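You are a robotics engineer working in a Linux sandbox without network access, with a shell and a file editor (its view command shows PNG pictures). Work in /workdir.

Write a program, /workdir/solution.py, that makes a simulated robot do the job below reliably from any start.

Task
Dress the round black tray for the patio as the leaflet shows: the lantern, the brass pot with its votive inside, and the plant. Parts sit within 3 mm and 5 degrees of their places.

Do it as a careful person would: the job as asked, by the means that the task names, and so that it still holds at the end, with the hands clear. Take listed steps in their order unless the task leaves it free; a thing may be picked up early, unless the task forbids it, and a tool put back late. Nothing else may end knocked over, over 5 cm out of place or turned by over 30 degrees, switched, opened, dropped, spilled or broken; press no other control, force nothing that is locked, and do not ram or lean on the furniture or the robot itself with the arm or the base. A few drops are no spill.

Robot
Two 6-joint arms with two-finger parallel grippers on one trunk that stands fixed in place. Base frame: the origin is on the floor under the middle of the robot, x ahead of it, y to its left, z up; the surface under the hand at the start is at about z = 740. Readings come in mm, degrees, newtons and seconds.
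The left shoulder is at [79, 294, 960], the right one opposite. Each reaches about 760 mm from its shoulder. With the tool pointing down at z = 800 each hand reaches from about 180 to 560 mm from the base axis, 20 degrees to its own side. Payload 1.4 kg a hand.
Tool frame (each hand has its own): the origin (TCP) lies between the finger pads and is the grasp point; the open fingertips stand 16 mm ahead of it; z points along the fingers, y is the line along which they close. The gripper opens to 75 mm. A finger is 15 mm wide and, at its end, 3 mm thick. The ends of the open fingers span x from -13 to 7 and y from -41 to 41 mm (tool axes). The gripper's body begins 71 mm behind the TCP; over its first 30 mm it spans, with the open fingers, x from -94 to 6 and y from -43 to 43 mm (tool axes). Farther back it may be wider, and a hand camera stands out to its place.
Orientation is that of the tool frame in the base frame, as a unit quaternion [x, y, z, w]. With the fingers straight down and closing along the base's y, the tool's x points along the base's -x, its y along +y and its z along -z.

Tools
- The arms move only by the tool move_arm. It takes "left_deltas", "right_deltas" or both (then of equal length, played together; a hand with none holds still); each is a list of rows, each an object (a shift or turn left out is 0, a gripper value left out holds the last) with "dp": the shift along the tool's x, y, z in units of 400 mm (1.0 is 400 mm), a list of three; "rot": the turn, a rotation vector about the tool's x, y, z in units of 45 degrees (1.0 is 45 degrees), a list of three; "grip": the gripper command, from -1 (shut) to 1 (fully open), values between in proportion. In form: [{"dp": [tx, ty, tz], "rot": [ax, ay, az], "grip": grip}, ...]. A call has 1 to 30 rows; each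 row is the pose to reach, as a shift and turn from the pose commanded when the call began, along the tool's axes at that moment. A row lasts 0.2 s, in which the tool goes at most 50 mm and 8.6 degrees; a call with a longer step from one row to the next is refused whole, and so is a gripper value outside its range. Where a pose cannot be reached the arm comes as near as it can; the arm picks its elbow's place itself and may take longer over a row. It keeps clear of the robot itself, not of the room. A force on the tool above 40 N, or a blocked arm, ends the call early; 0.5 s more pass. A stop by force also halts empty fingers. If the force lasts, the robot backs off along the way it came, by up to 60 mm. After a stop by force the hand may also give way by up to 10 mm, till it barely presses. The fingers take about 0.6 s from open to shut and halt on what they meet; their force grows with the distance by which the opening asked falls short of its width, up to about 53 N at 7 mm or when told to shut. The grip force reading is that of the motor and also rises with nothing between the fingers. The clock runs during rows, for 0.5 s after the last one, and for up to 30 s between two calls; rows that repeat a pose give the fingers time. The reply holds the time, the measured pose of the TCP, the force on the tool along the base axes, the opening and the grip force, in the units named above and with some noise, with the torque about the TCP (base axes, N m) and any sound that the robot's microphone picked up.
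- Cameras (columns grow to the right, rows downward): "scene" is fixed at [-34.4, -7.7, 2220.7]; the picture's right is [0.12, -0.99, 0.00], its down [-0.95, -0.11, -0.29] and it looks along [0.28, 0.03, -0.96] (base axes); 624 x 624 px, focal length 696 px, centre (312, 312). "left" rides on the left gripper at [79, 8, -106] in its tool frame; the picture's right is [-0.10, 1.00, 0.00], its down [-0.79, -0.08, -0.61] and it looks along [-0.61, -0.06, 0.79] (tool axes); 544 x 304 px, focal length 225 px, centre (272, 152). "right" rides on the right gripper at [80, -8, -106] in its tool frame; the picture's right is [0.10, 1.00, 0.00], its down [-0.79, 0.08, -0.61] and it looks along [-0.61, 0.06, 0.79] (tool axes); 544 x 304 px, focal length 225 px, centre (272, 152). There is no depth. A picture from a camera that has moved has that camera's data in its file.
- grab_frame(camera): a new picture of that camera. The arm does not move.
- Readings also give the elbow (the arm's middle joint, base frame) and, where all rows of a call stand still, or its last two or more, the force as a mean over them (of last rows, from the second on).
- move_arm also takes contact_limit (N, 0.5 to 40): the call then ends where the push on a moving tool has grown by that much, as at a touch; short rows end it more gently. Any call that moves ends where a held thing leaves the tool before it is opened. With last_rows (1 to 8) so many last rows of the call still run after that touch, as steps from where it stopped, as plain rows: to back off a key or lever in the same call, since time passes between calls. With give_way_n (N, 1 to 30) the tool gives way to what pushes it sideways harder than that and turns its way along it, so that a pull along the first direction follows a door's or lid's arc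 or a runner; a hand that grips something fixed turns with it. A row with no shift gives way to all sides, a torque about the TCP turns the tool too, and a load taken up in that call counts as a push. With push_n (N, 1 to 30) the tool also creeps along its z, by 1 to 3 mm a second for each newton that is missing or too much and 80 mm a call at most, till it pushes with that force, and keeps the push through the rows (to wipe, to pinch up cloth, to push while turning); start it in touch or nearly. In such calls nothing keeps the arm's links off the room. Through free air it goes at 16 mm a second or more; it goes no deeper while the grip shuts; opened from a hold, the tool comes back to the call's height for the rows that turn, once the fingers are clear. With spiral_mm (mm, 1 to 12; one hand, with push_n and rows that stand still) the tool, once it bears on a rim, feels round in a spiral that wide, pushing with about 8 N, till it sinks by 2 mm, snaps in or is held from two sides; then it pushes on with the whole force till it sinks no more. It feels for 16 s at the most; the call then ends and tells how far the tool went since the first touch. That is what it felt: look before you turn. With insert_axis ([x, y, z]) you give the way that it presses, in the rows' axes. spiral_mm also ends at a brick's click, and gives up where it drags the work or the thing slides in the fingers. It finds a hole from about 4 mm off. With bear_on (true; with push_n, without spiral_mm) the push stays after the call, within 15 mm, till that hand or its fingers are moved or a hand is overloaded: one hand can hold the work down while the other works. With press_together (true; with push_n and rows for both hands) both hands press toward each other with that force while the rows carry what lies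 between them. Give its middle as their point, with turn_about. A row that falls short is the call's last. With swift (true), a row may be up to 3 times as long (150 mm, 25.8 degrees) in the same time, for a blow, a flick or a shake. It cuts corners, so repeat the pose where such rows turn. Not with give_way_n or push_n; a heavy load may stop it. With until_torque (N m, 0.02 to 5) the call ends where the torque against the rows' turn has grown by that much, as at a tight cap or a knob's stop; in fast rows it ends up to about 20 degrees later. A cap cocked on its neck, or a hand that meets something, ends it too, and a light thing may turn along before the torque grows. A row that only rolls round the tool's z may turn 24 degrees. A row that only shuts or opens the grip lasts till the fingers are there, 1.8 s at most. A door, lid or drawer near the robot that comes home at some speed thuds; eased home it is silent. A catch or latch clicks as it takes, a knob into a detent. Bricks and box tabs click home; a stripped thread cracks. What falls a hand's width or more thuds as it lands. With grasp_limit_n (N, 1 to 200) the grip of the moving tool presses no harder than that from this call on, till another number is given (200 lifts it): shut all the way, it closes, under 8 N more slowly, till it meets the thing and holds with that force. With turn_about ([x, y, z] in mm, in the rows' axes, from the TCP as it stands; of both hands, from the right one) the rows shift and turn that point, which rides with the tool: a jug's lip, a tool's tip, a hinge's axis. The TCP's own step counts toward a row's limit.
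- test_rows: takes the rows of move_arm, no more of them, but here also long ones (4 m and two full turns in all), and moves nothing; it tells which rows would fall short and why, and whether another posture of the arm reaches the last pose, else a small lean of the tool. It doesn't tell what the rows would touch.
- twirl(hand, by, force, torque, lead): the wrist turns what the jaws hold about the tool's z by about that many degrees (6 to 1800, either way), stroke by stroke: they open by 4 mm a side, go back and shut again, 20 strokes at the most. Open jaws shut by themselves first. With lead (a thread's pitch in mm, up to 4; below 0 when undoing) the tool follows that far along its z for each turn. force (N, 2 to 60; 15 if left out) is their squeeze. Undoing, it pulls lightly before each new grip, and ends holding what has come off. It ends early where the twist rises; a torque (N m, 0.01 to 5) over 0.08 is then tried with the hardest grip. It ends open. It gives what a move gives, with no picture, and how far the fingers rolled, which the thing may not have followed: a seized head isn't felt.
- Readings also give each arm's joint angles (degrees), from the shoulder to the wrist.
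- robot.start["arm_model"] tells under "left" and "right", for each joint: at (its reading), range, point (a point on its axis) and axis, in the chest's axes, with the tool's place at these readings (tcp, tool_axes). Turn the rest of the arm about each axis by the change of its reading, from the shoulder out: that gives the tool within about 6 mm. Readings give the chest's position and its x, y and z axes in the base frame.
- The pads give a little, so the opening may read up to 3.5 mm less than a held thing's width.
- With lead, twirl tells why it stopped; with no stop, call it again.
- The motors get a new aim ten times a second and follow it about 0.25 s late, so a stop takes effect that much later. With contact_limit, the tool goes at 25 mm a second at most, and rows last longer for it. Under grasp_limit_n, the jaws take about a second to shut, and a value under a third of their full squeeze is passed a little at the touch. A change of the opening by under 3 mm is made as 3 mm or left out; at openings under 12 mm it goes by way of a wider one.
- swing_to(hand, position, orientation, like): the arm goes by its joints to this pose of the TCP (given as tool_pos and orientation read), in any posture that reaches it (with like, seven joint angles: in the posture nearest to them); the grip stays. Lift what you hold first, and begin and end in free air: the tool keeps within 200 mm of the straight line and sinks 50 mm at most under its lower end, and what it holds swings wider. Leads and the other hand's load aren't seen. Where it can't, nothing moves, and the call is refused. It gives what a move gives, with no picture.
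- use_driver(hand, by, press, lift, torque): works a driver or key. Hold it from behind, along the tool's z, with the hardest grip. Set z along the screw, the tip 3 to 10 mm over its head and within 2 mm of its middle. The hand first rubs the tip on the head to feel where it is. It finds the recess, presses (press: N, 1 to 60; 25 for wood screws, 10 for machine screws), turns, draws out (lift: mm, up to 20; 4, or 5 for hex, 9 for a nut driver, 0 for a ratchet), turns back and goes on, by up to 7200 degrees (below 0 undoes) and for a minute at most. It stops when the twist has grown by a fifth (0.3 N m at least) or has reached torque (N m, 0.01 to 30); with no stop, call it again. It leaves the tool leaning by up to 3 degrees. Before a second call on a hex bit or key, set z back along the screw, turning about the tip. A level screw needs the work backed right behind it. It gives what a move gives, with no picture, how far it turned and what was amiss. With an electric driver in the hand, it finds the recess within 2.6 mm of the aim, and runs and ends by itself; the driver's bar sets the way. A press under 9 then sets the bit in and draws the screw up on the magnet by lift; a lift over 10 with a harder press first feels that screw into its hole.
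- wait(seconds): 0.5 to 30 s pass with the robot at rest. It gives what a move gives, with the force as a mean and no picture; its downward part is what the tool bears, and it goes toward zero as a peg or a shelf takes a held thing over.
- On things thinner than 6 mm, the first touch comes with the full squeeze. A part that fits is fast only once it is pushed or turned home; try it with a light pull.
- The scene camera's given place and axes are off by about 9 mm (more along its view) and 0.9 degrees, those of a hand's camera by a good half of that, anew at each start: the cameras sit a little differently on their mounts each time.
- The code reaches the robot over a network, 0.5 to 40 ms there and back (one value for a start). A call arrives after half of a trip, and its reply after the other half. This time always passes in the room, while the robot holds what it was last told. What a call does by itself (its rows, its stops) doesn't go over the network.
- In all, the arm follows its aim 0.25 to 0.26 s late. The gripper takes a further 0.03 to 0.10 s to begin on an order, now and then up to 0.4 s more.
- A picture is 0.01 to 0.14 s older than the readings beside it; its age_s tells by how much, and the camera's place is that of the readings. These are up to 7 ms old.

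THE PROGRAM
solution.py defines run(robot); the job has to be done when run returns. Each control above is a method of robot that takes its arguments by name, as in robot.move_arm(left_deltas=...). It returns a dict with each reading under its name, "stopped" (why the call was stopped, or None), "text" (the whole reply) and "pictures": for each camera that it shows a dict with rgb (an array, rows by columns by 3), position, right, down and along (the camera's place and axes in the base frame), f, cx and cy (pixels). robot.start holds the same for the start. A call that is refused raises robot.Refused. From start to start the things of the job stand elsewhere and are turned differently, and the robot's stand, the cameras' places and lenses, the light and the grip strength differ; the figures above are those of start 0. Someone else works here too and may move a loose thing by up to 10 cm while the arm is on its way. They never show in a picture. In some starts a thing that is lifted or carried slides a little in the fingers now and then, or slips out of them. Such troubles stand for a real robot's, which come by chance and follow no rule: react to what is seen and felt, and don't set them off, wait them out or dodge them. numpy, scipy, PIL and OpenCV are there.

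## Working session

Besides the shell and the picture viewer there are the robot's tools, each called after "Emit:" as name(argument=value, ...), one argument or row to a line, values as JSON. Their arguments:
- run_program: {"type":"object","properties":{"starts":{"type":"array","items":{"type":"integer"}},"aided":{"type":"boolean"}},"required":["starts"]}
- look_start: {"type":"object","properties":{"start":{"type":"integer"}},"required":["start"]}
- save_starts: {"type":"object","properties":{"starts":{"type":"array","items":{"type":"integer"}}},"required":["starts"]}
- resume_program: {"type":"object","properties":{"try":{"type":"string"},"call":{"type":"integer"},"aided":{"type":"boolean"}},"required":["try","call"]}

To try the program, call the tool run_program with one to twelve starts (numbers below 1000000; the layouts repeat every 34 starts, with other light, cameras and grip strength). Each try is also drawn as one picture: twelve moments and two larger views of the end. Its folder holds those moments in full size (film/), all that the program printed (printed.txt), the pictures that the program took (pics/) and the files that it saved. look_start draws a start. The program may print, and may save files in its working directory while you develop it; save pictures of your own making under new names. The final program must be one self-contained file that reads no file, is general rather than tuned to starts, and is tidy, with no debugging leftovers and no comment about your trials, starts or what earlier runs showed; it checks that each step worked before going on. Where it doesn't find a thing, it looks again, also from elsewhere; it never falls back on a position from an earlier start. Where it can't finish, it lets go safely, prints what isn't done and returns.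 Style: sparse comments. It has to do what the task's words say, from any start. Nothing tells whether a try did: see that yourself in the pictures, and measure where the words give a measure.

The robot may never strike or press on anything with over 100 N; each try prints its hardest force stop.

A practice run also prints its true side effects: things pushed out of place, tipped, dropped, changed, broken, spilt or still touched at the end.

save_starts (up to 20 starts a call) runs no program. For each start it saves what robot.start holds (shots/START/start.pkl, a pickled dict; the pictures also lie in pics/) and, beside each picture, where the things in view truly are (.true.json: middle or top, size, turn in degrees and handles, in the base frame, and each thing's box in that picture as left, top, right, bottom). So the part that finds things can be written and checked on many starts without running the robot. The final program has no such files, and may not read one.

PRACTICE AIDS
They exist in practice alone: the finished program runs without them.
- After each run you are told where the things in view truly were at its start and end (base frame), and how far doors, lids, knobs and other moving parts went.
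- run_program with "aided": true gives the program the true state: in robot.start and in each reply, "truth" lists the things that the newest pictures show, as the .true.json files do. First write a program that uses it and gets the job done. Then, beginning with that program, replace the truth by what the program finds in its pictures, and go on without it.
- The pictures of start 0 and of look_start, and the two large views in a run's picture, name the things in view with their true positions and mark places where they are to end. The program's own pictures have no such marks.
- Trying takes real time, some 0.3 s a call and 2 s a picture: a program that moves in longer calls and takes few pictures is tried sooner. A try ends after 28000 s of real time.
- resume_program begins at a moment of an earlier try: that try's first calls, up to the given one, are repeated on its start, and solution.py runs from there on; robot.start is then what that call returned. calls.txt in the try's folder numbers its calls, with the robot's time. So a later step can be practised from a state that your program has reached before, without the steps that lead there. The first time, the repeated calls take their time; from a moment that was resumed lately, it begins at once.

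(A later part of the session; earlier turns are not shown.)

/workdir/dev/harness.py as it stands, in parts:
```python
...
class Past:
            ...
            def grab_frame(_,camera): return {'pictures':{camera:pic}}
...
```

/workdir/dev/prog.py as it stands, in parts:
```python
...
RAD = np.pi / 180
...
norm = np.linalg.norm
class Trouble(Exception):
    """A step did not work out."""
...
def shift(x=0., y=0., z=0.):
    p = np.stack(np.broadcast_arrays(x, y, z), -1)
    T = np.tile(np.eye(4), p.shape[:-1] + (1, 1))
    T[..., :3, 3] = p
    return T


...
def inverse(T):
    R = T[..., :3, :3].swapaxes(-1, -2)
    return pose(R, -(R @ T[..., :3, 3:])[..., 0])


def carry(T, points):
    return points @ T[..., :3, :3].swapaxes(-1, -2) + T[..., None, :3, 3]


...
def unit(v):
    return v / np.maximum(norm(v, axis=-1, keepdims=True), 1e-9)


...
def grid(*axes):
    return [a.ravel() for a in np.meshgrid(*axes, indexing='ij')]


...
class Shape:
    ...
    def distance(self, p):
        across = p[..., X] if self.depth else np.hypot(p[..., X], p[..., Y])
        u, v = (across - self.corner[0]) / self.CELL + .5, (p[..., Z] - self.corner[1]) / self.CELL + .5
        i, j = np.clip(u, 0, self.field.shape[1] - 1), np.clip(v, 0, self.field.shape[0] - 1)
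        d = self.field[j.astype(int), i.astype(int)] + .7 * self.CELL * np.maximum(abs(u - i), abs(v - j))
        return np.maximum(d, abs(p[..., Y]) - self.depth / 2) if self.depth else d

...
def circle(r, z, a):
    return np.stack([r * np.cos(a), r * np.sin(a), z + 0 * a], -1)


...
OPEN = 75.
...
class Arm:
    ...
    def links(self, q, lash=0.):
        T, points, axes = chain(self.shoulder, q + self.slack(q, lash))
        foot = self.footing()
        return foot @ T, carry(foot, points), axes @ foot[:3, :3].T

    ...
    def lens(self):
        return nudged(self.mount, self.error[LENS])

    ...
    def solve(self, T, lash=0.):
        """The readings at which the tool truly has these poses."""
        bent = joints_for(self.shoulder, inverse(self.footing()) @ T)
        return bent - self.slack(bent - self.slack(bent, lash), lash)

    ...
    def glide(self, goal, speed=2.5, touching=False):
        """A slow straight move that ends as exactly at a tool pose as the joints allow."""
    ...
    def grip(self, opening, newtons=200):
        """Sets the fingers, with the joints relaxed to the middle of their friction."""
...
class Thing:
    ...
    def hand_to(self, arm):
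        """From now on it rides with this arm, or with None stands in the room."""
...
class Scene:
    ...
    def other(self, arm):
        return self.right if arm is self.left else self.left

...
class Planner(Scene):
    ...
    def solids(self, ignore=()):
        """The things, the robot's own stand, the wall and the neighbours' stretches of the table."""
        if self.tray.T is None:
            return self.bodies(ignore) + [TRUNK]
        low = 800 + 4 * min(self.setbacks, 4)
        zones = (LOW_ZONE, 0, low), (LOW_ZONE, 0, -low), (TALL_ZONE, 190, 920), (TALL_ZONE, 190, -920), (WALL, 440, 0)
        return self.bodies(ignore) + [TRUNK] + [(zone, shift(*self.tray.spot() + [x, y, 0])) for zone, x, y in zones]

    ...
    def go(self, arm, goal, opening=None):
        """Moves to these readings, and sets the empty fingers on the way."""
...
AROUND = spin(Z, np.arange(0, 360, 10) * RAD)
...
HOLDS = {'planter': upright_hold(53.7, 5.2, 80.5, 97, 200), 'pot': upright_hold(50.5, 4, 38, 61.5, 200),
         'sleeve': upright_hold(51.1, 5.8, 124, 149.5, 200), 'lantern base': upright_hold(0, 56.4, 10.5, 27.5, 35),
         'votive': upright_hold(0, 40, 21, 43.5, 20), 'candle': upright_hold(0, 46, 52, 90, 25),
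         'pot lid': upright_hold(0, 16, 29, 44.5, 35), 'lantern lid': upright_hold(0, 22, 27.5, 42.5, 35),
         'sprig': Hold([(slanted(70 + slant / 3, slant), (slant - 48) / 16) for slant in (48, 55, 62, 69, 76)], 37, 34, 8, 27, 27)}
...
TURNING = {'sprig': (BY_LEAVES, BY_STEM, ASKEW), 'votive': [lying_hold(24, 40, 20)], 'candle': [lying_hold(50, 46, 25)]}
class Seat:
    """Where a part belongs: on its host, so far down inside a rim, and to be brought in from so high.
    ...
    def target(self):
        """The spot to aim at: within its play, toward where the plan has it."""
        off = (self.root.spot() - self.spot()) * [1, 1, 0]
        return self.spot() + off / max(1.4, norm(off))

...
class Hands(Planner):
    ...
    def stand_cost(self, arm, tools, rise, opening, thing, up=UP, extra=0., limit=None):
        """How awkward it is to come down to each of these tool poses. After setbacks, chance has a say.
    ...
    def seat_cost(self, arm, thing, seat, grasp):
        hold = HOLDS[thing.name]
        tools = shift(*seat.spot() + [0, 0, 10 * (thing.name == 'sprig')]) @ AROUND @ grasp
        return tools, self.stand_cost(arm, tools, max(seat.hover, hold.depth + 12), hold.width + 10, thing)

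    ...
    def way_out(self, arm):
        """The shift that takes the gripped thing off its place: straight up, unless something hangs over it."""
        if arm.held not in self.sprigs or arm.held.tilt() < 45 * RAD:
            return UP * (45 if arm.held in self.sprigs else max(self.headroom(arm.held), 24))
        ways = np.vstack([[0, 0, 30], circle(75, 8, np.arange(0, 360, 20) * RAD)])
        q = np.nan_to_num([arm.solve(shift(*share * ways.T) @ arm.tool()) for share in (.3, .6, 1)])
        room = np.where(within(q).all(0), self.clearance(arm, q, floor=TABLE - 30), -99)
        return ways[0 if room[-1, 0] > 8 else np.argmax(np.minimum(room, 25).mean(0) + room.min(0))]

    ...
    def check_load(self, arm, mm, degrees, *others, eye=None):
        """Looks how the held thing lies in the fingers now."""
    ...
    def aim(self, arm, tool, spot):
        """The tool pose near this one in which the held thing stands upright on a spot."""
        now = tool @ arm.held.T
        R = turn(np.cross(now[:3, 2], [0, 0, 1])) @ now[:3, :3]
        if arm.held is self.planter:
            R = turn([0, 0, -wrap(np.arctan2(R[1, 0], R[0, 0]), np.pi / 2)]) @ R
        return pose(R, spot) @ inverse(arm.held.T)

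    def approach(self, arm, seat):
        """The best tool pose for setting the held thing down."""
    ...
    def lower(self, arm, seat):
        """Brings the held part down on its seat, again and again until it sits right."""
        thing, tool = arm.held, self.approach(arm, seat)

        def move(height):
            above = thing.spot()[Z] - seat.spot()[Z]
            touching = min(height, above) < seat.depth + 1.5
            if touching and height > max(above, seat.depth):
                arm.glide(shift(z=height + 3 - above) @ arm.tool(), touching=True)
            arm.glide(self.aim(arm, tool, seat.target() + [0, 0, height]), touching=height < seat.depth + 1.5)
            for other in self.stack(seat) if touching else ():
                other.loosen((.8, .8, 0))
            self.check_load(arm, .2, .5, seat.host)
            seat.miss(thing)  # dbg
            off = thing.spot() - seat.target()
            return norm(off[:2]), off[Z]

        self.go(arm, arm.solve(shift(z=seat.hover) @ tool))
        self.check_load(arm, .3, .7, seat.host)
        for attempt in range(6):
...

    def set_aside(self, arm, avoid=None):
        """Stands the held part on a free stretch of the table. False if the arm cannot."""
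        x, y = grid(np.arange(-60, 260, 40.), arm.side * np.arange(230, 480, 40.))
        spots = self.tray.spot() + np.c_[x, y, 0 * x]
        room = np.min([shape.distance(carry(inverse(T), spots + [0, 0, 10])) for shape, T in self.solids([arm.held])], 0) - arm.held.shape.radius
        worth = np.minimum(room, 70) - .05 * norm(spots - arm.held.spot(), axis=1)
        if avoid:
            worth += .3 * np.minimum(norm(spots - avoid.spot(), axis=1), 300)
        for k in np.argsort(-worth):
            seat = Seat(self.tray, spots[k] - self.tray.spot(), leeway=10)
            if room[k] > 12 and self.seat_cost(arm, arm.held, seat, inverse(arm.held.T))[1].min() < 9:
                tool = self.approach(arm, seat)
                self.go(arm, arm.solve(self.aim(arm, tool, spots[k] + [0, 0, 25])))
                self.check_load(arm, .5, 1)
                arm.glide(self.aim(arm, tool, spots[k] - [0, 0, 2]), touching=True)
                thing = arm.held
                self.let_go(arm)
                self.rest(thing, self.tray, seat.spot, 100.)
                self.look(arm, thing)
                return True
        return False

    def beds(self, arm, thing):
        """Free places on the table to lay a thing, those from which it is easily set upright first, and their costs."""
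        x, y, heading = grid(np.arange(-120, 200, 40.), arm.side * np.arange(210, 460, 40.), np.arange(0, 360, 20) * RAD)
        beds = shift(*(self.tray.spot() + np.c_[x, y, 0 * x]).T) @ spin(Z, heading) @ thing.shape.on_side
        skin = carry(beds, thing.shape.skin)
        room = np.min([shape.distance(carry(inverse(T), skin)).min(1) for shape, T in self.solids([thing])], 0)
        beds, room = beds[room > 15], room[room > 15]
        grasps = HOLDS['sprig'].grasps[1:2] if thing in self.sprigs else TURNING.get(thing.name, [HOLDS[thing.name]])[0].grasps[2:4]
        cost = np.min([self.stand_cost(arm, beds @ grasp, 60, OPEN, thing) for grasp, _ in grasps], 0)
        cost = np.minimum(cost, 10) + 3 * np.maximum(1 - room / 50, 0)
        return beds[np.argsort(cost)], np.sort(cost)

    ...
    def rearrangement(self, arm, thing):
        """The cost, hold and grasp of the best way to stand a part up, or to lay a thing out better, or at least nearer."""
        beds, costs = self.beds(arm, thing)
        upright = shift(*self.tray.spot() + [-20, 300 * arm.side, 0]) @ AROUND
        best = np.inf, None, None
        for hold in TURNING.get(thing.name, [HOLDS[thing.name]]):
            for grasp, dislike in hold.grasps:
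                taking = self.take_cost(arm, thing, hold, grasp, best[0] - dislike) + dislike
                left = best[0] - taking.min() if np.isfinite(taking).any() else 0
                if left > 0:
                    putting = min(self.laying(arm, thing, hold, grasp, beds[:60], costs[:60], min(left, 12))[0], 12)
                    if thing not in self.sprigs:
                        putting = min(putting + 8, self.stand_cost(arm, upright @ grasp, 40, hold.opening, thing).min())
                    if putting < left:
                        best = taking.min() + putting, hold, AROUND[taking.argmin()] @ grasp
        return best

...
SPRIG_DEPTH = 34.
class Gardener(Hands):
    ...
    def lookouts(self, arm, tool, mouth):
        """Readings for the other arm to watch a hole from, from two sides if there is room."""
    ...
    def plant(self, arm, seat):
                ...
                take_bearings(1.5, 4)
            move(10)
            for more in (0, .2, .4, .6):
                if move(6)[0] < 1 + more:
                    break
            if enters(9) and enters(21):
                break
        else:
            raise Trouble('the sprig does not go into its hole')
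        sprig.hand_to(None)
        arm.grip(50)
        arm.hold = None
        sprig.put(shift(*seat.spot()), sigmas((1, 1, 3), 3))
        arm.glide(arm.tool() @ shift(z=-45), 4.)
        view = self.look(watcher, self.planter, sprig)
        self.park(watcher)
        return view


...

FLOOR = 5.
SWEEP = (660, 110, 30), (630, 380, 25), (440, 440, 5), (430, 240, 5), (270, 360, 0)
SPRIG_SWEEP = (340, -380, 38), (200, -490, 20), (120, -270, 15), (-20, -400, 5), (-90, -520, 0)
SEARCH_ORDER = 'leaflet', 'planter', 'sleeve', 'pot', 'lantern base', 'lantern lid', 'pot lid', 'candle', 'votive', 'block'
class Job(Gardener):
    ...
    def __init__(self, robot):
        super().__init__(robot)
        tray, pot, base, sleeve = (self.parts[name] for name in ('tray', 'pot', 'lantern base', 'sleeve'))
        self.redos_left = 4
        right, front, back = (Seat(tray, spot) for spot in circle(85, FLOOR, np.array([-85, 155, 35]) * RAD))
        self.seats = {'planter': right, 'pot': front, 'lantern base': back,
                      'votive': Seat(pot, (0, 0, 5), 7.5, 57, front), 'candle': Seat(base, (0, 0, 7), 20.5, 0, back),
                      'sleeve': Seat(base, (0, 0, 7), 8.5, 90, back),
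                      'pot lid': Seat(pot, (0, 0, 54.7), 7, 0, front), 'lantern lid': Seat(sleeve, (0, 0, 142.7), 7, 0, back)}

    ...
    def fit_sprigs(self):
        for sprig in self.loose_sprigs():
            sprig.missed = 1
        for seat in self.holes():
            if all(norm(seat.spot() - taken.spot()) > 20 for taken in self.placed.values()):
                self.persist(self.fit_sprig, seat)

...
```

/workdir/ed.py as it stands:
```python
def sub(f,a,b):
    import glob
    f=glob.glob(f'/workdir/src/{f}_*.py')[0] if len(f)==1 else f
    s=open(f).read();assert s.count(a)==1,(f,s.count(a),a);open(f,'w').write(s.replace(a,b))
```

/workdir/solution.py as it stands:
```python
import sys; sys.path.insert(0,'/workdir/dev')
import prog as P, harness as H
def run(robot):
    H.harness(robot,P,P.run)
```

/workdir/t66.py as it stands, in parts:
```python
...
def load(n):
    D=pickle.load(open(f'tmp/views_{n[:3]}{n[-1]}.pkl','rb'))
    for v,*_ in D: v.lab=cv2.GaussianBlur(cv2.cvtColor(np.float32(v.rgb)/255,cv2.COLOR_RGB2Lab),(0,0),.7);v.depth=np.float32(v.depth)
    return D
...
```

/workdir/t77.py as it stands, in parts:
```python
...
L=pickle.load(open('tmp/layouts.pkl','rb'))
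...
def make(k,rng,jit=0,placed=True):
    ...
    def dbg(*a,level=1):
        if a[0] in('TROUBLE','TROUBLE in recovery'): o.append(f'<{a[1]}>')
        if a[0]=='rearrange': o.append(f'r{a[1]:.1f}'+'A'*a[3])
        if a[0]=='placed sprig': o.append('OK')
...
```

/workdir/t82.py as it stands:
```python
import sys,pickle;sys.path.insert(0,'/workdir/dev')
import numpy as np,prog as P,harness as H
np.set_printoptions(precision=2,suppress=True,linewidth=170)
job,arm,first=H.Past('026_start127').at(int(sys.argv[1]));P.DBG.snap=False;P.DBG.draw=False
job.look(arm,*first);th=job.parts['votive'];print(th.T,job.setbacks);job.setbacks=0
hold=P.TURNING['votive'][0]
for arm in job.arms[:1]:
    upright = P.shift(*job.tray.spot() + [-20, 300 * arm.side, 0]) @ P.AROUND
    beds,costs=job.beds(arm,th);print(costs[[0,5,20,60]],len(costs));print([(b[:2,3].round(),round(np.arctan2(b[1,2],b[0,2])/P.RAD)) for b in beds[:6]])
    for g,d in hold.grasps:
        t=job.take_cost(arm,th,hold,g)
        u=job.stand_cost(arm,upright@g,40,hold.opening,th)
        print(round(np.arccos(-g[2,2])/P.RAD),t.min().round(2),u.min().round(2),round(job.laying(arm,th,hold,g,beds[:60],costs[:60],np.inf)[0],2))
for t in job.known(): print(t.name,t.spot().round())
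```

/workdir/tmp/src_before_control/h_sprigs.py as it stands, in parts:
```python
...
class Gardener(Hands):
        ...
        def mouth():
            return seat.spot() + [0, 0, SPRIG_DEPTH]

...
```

```bash
cd /workdir && cat > e3.py <<'E'
from ed import sub
sub('i','''        right, front, back = (Seat(tray, spot) for spot in circle(85, FLOOR, np.array([-85, 155, 35]) * RAD))
''','''        right, front, back = (Seat(tray, (x, y, FLOOR)) for x, y in PLAN)
''')
sub('i','''FLOOR = 5.
''','''FLOOR = 5.
PLAN = (7.7, -84.7), (-76.7, 35.8), (69.9, 48.3)  # the leaflet's plant, pot and lantern, from the tray's middle
''')
sub('g','''        tools = shift(*seat.spot() + [0, 0, 10 * (thing.name == 'sprig')]) @ AROUND @ grasp
''','''        tools = shift(*seat.spot()) @ AROUND @ grasp
''')
sub('g','''for share in (.3, .6, 1)])''','''for share in (.2, .4, .6, .8, 1)])''')
sub('g','''        return ways[0 if room[-1, 0] > 8 else''','''        return ways[0 if room[-1, 0] > min(8, room[0, 0] + 5) else''')
sub('g','''        thing, tool = arm.held, self.approach(arm, seat)

        def move(height):''','''        thing, tool, drift = arm.held, self.approach(arm, seat), np.zeros(3)

        def move(height):''')
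sub('g','''seat.target() + [0, 0, height]), touching=height < seat.depth + 1.5)''','''seat.target() - drift + [0, 0, height]), touching=height < seat.depth + 1.5)''')
sub('g','''            off = thing.spot() - seat.target()
            return norm(off[:2]), off[Z]
''','''            off = thing.spot() - seat.target()
            if height > seat.depth or not seat.depth:
                drift[:2] = np.clip(drift[:2] + .35 * np.clip(off[:2], -2, 2), -2.5, 2.5)
            return norm(off[:2]), off[Z]
''')
sub('g','''    def set_aside(self, arm, avoid=None):
        """Stands the held part on a free stretch of the table. False if the arm cannot."""
        x, y = grid(np.arange(-60, 260, 40.), arm.side * np.arange(230, 480, 40.))
        spots = self.tray.spot() + np.c_[x, y, 0 * x]
        room = np.min([shape.distance(carry(inverse(T), spots + [0, 0, 10])) for shape, T in self.solids([arm.held])], 0) - arm.held.shape.radius
        worth = np.minimum(room, 70) - .05 * norm(spots - arm.held.spot(), axis=1)
        if avoid:
            worth += .3 * np.minimum(norm(spots - avoid.spot(), axis=1), 300)
        for k in np.argsort(-worth):
            seat = Seat(self.tray, spots[k] - self.tray.spot(), leeway=10)
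            if room[k] > 12 and self.seat_cost(arm, arm.held, seat, inverse(arm.held.T))[1].min() < 9:
                tool = self.approach(arm, seat)
                self.go(arm, arm.solve(self.aim(arm, tool, spots[k] + [0, 0, 25])))
                self.check_load(arm, .5, 1)
                arm.glide(self.aim(arm, tool, spots[k] - [0, 0, 2]), touching=True)
''','''    def free_spots(self, arm, thing, avoid=None):
        """Places on the table where a part has room to stand, the best first."""
        x, y = grid(np.arange(-60, 260, 40.), arm.side * np.arange(230, 480, 40.))
        spots = self.tray.spot() + np.c_[x, y, 0 * x]
        room = np.min([shape.distance(carry(inverse(T), spots + [0, 0, 10])) for shape, T in self.solids([thing])], 0) - thing.shape.radius
        worth = np.minimum(room, 70) - .05 * norm(spots - thing.spot(), axis=1)
        if avoid:
            worth += .3 * np.minimum(norm(spots - avoid.spot(), axis=1), 300)
        order = np.argsort(-worth)
        return spots[order[room[order] > 12]]

    def set_aside(self, arm, avoid=None):
        """Stands the held part on a free stretch of the table. False if the arm cannot."""
        for spot in self.free_spots(arm, arm.held, avoid):
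            seat = Seat(self.tray, spot - self.tray.spot(), leeway=10)
            if self.seat_cost(arm, arm.held, seat, inverse(arm.held.T))[1].min() < 9 + min(self.setbacks, 3):
                tool = self.approach(arm, seat)
                self.go(arm, arm.solve(self.aim(arm, tool, spot + [0, 0, 25])))
                self.check_load(arm, .5, 1)
                arm.glide(self.aim(arm, tool, spot - [0, 0, 2]), touching=True)
''')
sub('g','''        grasps = HOLDS['sprig'].grasps[1:2] if thing in self.sprigs else TURNING.get(thing.name, [HOLDS[thing.name]])[0].grasps[2:4]
        cost = np.min([self.stand_cost(arm, beds @ grasp, 60, OPEN, thing) for grasp, _ in grasps], 0)
        cost = np.minimum(cost, 10) + 3 * np.maximum(1 - room / 50, 0)
''','''        grasp = HOLDS['sprig'].grasps[1][0] if thing in self.sprigs else TURNING.get(thing.name, [HOLDS[thing.name]])[0].grasps[2][0]
        cost = np.minimum(self.stand_cost(arm, beds @ grasp, 60, OPEN, thing), 10) + 3 * np.maximum(1 - room / 50, 0)
''')
sub('g','''        upright = shift(*self.tray.spot() + [-20, 300 * arm.side, 0]) @ AROUND
''','''        upright = (shift(*self.free_spots(arm, thing)[:24].T)[:, None] @ AROUND[::2]).reshape(-1, 4, 4)
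''')
sub('g','''                        putting = min(putting + 8, self.stand_cost(arm, upright @ grasp, 40, hold.opening, thing).min())
''','''                        putting = self.stand_cost(arm, upright @ grasp, 40, hold.opening, thing, limit=8).min(initial=putting + 8)
''')
sub('h','''            raise Trouble('the sprig does not go into its hole')
        sprig.hand_to(None)
        arm.grip(50)
''','''            raise Trouble('the sprig does not go into its hole')
        move(-SPRIG_DEPTH - 1.5)
        sprig.hand_to(None)
        wide = 50 + 6 * self.random.integers(2)  # dbg
        dbg('release', wide)
        arm.grip(wide)
        self.robot.grab_frame(camera=watcher.name)  # dbg
''')
E
python e3.py && python build.py && python t82.py 287 | sed -n '6,12p'; cat t77.py | head -50
```

```text
[ 1.82  1.98  5.19 10.  ] 380
[(array([370., 300.]), 100), (array([463., 347.]), 140), (array([417., 343.]), 120), (array([243., 140.]), 80), (array([457., 343.]), 120), (array([450., 300.]), 100)]
42 inf 3.44 5.84
42 inf inf 2.22
48 2.76 inf 2.11
48 inf inf 2.12
54 1.37 inf 2.12
# whole job with the kinematic stand-in, from the true layouts
import sys,time,pickle
from t55 import *
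import prog
L=pickle.load(open('tmp/layouts.pkl','rb'))
NAMES={'round tray':'tray','lantern base':'lantern base','battery candle':'candle','lattice sleeve':'sleeve','lantern lid':'lantern lid','brass pot':'pot','scented votive':'votive','pot lid':'pot lid','round planter':'planter','sprig block':'block'}
def make(k,rng,jit=0,placed=True):
    class R: start=pickle.load(open('shots/0/start.pkl','rb'))
    job=Job(R);v=L[k];g=np.array([9+rng.normal()*5,rng.normal()*3,0])
    for a in job.arms:
        a.q=PARKED*[a.side,1,1,1,1,1];a.error[ZERO]=rng.normal(size=6)*np.array([.8,.8,.8,2.5,1.5,1.5])*RAD
    for n,m in NAMES.items():
        if n in v: job.parts[m].T=shift(*(g+[*v[n]['centre'][:2],TABLE]))@spin(Z,v[n]['yaw']*RAD*(m!='tray'))
    f=v.get('tray leaflet') or dict(centre=np.array(v['round tray']['centre'])+[320,20,0],yaw=-90)
    job.leaflet.T=shift(*(g+[*f['centre'][:2],TABLE]))@spin(Z,(f['yaw']+90)*RAD)@shift(-96)
    for s,t in zip(job.sprigs,v['sprigs']):
        h=(t['yaw']-90)*RAD+rng.normal()*jit*RAD;ax=circle(np.sin(t['tilt']*RAD),np.cos(t['tilt']*RAD),np.array(h));s.T=along(ax,g+t['centre']-69*ax+[*rng.normal(size=2)*jit,0])
    if placed:
        for n,s in job.seats.items(): job.parts[n].T=shift(*s.spot());job.placed[job.parts[n]]=s
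    return fake(job)
if __name__=='__main__':
  rng=np.random.default_rng(int(sys.argv[1]))
  for k in map(int,sys.argv[2:]):
    job=make(k,rng);o=[];t0=time.time()
    def dbg(*a,level=1):
        if a[0] in('TROUBLE','TROUBLE in recovery'): o.append(f'<{a[1]}>')
        if a[0]=='rearrange': o.append(f'r{a[1]:.1f}'+'A'*a[3])
        if a[0]=='placed sprig': o.append('OK')
    prog.dbg=dbg
    try:
        job.fit_sprigs();job.review()
        for a in job.arms: job.park(a)
    except Trouble as t: o.append('FAILED')
    print(k,round(time.time()-t0),job.calls,' '.join(o)[:300],flush=True)
```

```bash
cd /workdir && nproc && cat >> t82.py <<'E'
r=job.rearrangement(job.left,th);print('best',r[0],np.arccos(-r[2][2,2])/P.RAD)
E
python t82.py 287 | tail -1; python t82.py 268 | tail -1; sed -n 1,40p t55.py
```

```text
2
best 2.7626446773595963 48.00000000000002
best 10.552199126676875 75.00000000000001
# offline: whole sprig stage with a kinematic stand-in
import sys,time;sys.path.insert(0,'/workdir/dev')
from t53 import *
def fake(job):
    job.calls=0
    for a in job.arms:
        def play(path,opening=None,touching=False,hold=1,a=a):
            assert np.isfinite(path).all()
            a.q=path[-1];job.calls+=1+len(path)//29
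            if opening is not None: a.width=a.opening=opening
        def grip(o,n=200,a=a): a.opening=o;a.width=o or a.hold.width;job.calls+=1
        a.play=play;a.grip=grip
    def look(arm,*a):
        class V: fits={t:Fit(None,None,100,1) for t in job.known()}
        job.calls+=1;return V
    job.look=look;job.leafy=lambda *a:True
    def spot():
        for s in job.sprigs: s.missed=0
    job.spot_sprigs=spot
    return job
if __name__=='__main__':
  import prog
  for run in sys.argv[1:]:
    job=fake(state(run));o=[];t0=time.time()
    def dbg(*a,level=1):
        if a[0] in('TROUBLE','TROUBLE in recovery'): o.append(f'<{a[1]}>')
        if a[0]=='rearrange': o.append(f'r{a[1]:.1f}')
        if a[0]=='placed sprig': o.append('OK')
    prog.dbg=dbg
    try:
        for seat in job.holes()[:sum(s.T is not None for s in job.sprigs)]: job.persist(job.fit_sprig,seat)
        for a in job.arms: job.park(a)
    except Trouble as t: o.append('FAILED')
    print(run[4:],round(time.time()-t0),job.calls,' '.join(o)[:400],flush=True)
```

```bash
cd /workdir && export OMP_NUM_THREADS=1 OPENBLAS_NUM_THREADS=1; sed -i "s/^    job.spot_sprigs=spot/    job.spot_sprigs=spot\n    class RB: grab_frame=lambda **k:None\n    job.robot=RB/" t55.py; (timeout 560 python t77.py 1 $(seq 0 2 33) > tmp/a.txt 2>&1 &  timeout 560 python t77.py 1 $(seq 1 2 33) > tmp/b.txt 2>&1; wait); cat tmp/a.txt tmp/b.txt | cut -c1-150
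```

```text
0 12 218 OK OK r1.4 OK r1.5 OK
2 14 242 OK r0.5 OK r0.7 OK r1.6 OK
4 9 222 OK OK r2.1 OK r2.1 OK
6 17 261 r1.3 OK r1.4 OK r1.4 OK r1.9 OK
8 14 239 OK r0.7 OK r0.9 OK r3.5 OK
10 19 246 OK r1.7 OK r1.9 OK r4.4 OK
12 27 264 r1.5 OK r1.5 OK r2.3 OK r2.1 OK
14 18 264 r1.6 OK r2.5 OK r5.6 OK r5.2 OK
16 11 221 OK OK r1.5 OK r2.8 OK
18 17 267 r0.7 OK r1.7 OK r2.0 OK r5.1 OK
20 11 214 OK OK r1.1 OK r1.8 OK
22 16 243 OK r1.3 OK r1.7 OK r4.4 OK
24 14 236 OK r2.1 OK r2.7 OK r5.9 OK
26 14 241 OK r1.3 OK r1.8 OK r5.7 OK
28 14 238 OK r0.7 OK r0.7 OK r2.1 OK
30 12 211 OK OK r2.0 OK r3.8 OK
32 9 220 OK OK r2.1 OK r2.5 OK
Traceback (most recent call last):
  File "/workdir/t77.py", line 3, in <module>
    from t55 import *
  File "/workdir/t55.py", line 3, in <module>
    from t53 import *
  File "/workdir/t53.py", line 5, in <module>
    import harness as H,t48
  File "/workdir/t48.py", line 5, in <module>
    DBG.level=0;DBG.draw=False
    ^^^
NameError: name 'DBG' is not defined
```

```bash
cd /workdir && export OMP_NUM_THREADS=1 OPENBLAS_NUM_THREADS=1; timeout 560 python t77.py 1 $(seq 1 2 33) 2>&1 | cut -c1-150; python build.py dev; rm -rf tmp/src_027; cp -r src tmp/src_027
```

```text
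1 23 265 r0.2 OK r0.7 OK r3.4 OK r6.3 OK
3 23 268 r1.6 OK r2.3 OK r2.5 OK r2.8 OK
5 12 242 OK r1.3 OK r2.4 OK r2.9 OK
7 10 218 OK OK r1.4 OK r2.3 OK
9 13 248 OK r1.9 OK r2.4 OK r2.7 OK
11 14 241 OK r2.0 OK r2.7 OK r22.8A OK
13 14 241 OK r1.4 OK r1.5 OK r1.8 OK
15 17 261 r1.0 OK r2.3 OK r2.3 OK r5.2 OK
17 13 234 OK r0.8 OK r0.9 OK r1.5 OK
19 11 217 OK OK r1.5 OK r1.6 OK
21 16 268 r1.6 OK r2.6 OK r2.7 OK r3.8 OK
23 25 269 r2.3 OK r3.2 OK r3.2 OK r5.3 OK
25 17 268 r0.7 OK r0.8 OK r1.4 OK r4.0 OK
Traceback (most recent call last):
  File "/workdir/dev/prog.py", line 2176, in persist
    return step(*arguments)
  File "/workdir/dev/prog.py", line 2149, in fit_sprig
    if not self.leafy(self.plant(arm, seat), sprig):
                      ~~~~~~~~~~^^^^^^^^^^^
  File "/workdir/dev/prog.py", line 1837, in plant
    take_bearings(1, 3)
    ~~~~~~~~~~~~~^^^^^^
  File "/workdir/dev/prog.py", line 1831, in take_bearings
    raise Trouble('the hole cannot be watched')
prog.Trouble: the hole cannot be watched

During handling of the above exception, another exception occurred:

Traceback (most recent call last):
  File "/workdir/t77.py", line 31, in <module>
    job.fit_sprigs();job.review()
    ~~~~~~~~~~~~~~^^
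  File "/workdir/dev/prog.py", line 2193, in fit_sprigs
    self.persist(self.fit_sprig, seat)
    ~~~~~~~~~~~~^^^^^^^^^^^^^^^^^^^^^^
  File "/workdir/dev/prog.py", line 2178, in persist
    dbg('TROUBLE', repr(trouble), trace=not isinstance(trouble, Trouble))
    ~~~^^^^^^^^^^^^^^^^^^^^^^^^^^^^^^^^^^^^^^^^^^^^^^^^^^^^^^^^^^^^^^^^^^
TypeError: dbg() got an unexpected keyword argument 'trace'
```

```bash
cd /workdir && export OMP_NUM_THREADS=1 OPENBLAS_NUM_THREADS=1; sed -i "s/def dbg(\*a,level=1):/def dbg(*a,level=1,trace=0):/" t77.py; timeout 560 python t77.py 1 $(seq 1 2 25 | tail -1) 27 29 31 33 2>&1 | cut -c1-250; for s in 2 3 4; do timeout 560 python t77.py $s 27 2>&1 | cut -c1-250; done; python -c "
import pickle;L=pickle.load(open('tmp/layouts.pkl','rb'));print({k:L[k]['round tray']['centre'][:2] for k in range(34)})"
```

```text
25 18 267 r0.7 OK r0.7 OK r1.3 OK r3.9 OK
27 12 220 OK OK <Trouble('the hole cannot be watched')> OK r1.0 OK
29 10 197 OK OK OK r3.2 OK
31 22 243 OK r1.9 OK r2.0 OK r7.1 OK
33 24 267 r0.3 OK r2.0 OK r1.9 OK r2.7 OK
27 10 195 OK OK OK r0.8 OK
27 12 220 OK OK <Trouble('the hole cannot be watched')> OK r1.8 OK
27 13 220 OK OK <Trouble('the hole cannot be watched')> OK r0.8 OK
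{0: [345.0, 45.0], 1: [443.0, 54.0], 2: [338.0, -26.0], 3: [431.0, 102.0], 4: [474.0, -41.0], 5: [433.0, 91.0], 6: [351.0, 7.0], 7: [406.0, 144.0], 8: [347.0, 86.0], 9: [418.0, 31.0], 10: [464.0, -11.0], 11: [359.0, -62.0], 12: [439.0, 154.0], 13: [389.0, 90.0], 14: [414.0, 1.0], 15: [367.0, 38.0], 16: [445.0, 45.0], 17: [362.0, 92.0], 18: [434.0, 48.0], 19: [376.0, 137.0], 20: [362.0, -13.0], 21: [445.0, 45.0], 22: [395.0, 95.0], 23: [463.0, 62.0], 24: [384.0, 57.0], 25: [324.0, -47.0], 26: [436.0, 6.0], 27: [338.0, -65.0], 28: [364.0, 39.0], 29: [324.0, -9.0], 30: [345.0, 45.0], 31: [395.0, 145.0], 32: [437.0, -22.0], 33: [443.0, 87.0]}
```

```bash
cd /workdir && export OMP_NUM_THREADS=1 OPENBLAS_NUM_THREADS=1; cat > t89.py <<'E'
from t77 import *
import prog
for seed,k in ((3,27),(4,27),(1,11),(1,25),(1,4)):
    job=make(k,np.random.default_rng(seed));old=job.lookouts
    def lk(arm,tool,mouth):
        r=old(arm,tool,mouth);w=job.other(arm)
        eyes=[w.links(s[0])[0]@w.lens() for s in r]
        print(' hole',mouth[:2].round(),'heading',round(np.arctan2(tool[1,2],tool[0,2])/RAD),[len(s) for s in r],[(round(np.arctan2(*(e[:2,3]-mouth[:2])[::-1])/RAD),round(norm(e[:3,3]-mouth)),round(np.arccos(unit(e[:3,3]-mouth)[2])/RAD)) for e in eyes]);return r
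    job.lookouts=lk
    def dbg(*a,level=1,trace=0):
        if a[0] in('TROUBLE','no way'): print('  ',a)
    prog.dbg=dbg;print(k);job.fit_sprigs()
E
python t89.py
```

```text
27
 hole [ 389. -133.] heading 20 [4, 4, 4] [(107, 272, 51), (147, 272, 51), (127, 272, 51)]
 hole [ 389. -182.] heading 70 [4, 4, 4] [(124, 274, 43), (164, 274, 43), (124, 274, 43)]
 hole [ 340. -133.] heading -20 [] []
   ('TROUBLE', "Trouble('the hole cannot be watched')")
 hole [ 340. -133.] heading 10 [4, 4, 4] [(103, 276, 26), (143, 221, 42), (143, 221, 42)]
 hole [ 340. -182.] heading 50 [4, 4, 4] [(120, 274, 43), (140, 274, 43), (140, 274, 43)]
27
 hole [ 376. -126.] heading 20 [4, 4, 4] [(107, 272, 51), (147, 272, 51), (127, 272, 51)]
 hole [ 376. -175.] heading 70 [4, 4, 4] [(124, 275, 34), (164, 274, 43), (144, 274, 43)]
 hole [ 327. -126.] heading -30 [] []
   ('TROUBLE', "Trouble('the hole cannot be watched')")
 hole [ 327. -126.] heading 30 [4, 4, 4] [(62, 274, 43), (142, 221, 42), (142, 221, 42)]
 hole [ 327. -175.] heading 40 [4, 4, 4] [(119, 274, 43), (139, 274, 43), (139, 274, 43)]
11
 hole [ 402. -120.] heading 20 [4, 4, 4] [(109, 276, 26), (149, 272, 51), (129, 274, 43)]
 hole [ 402. -169.] heading 70 [4, 4, 4] [(126, 275, 34), (166, 274, 43), (126, 272, 51)]
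 hole [ 353. -120.] heading 10 [4, 4, 4] [(105, 276, 26), (145, 221, 42), (145, 221, 42)]
 hole [ 353. -169.] heading 50 [4, 4, 4] [(122, 274, 43), (142, 274, 43), (122, 274, 43)]
25
 hole [ 367. -105.] heading 40 [4, 4, 4] [(107, 274, 43), (147, 274, 43), (147, 274, 43)]
 hole [ 367. -154.] heading 70 [4, 4, 4] [(124, 275, 34), (164, 274, 43), (124, 272, 51)]
 hole [ 318. -105.] heading 30 [4, 4, 4] [(63, 274, 43), (143, 221, 42), (143, 221, 42)]
 hole [ 318. -154.] heading 40 [4, 4, 4] [(120, 274, 43), (140, 274, 43), (140, 274, 43)]
4
 hole [517. -99.] heading 20 [4, 4, 4] [(139, 274, 43), (159, 274, 43), (139, 272, 51)]
 hole [ 517. -148.] heading 70 [4, 4, 4] [(136, 274, 43), (176, 274, 43), (136, 274, 43)]
 hole [468. -99.] heading 20 [4, 4, 4] [(76, 272, 51), (156, 221, 42), (136, 221, 42)]
 hole [ 468. -148.] heading 40 [4, 4, 4] [(132, 274, 43), (152, 274, 43), (132, 274, 43)]
```

```bash
cd /workdir && export OMP_NUM_THREADS=1 OPENBLAS_NUM_THREADS=1; cat > e3.py <<'E'
from ed import sub
sub('g','''    def approach(self, arm, seat):
        """The best tool pose for setting the held thing down."""''','''    def approaches(self, arm, seat):
        """Tool poses for setting the held thing down, the best first."""''')
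sub('g','''        return tools[cost.argmin()]

    def second''','''        return tools[np.argsort(cost)[:np.isfinite(cost).sum()]]

    def second''')
sub('g','arm.held, self.approach(arm, seat), np.zeros(3)','arm.held, self.approaches(arm, seat)[0], np.zeros(3)')
sub('g','tool = self.approach(arm, seat)\n','tool = self.approaches(arm, seat)[0]\n')
sub('h','''        sprig, watcher, tool = arm.held, self.other(arm), self.approach(arm, seat)
''','''        sprig, watcher = arm.held, self.other(arm)
        for tool in self.approaches(arm, seat):
            if posts := self.lookouts(arm, tool, seat.spot() + [0, 0, SPRIG_DEPTH]):
                break
        else:
            raise Trouble('the hole cannot be watched')
''')
sub('h','''        posts = self.lookouts(arm, tool, seat.spot() + [0, 0, SPRIG_DEPTH])
        self.go''','''        self.go''')
E
python e3.py; grep -n "approach(" src/*; python build.py dev; for s in 3 4; do timeout 560 python t77.py $s 27 2>&1 | cut -c1-250; done; rm -rf tmp/src_027; cp -r src tmp/src_027; cat solution.py
```

```text
27 13 199 OK OK OK r1.8 OK
27 10 197 OK OK OK r0.8 OK
import sys; sys.path.insert(0,'/workdir/dev')
import prog as P, harness as H
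def run(robot):
    H.harness(robot,P,P.run)
```

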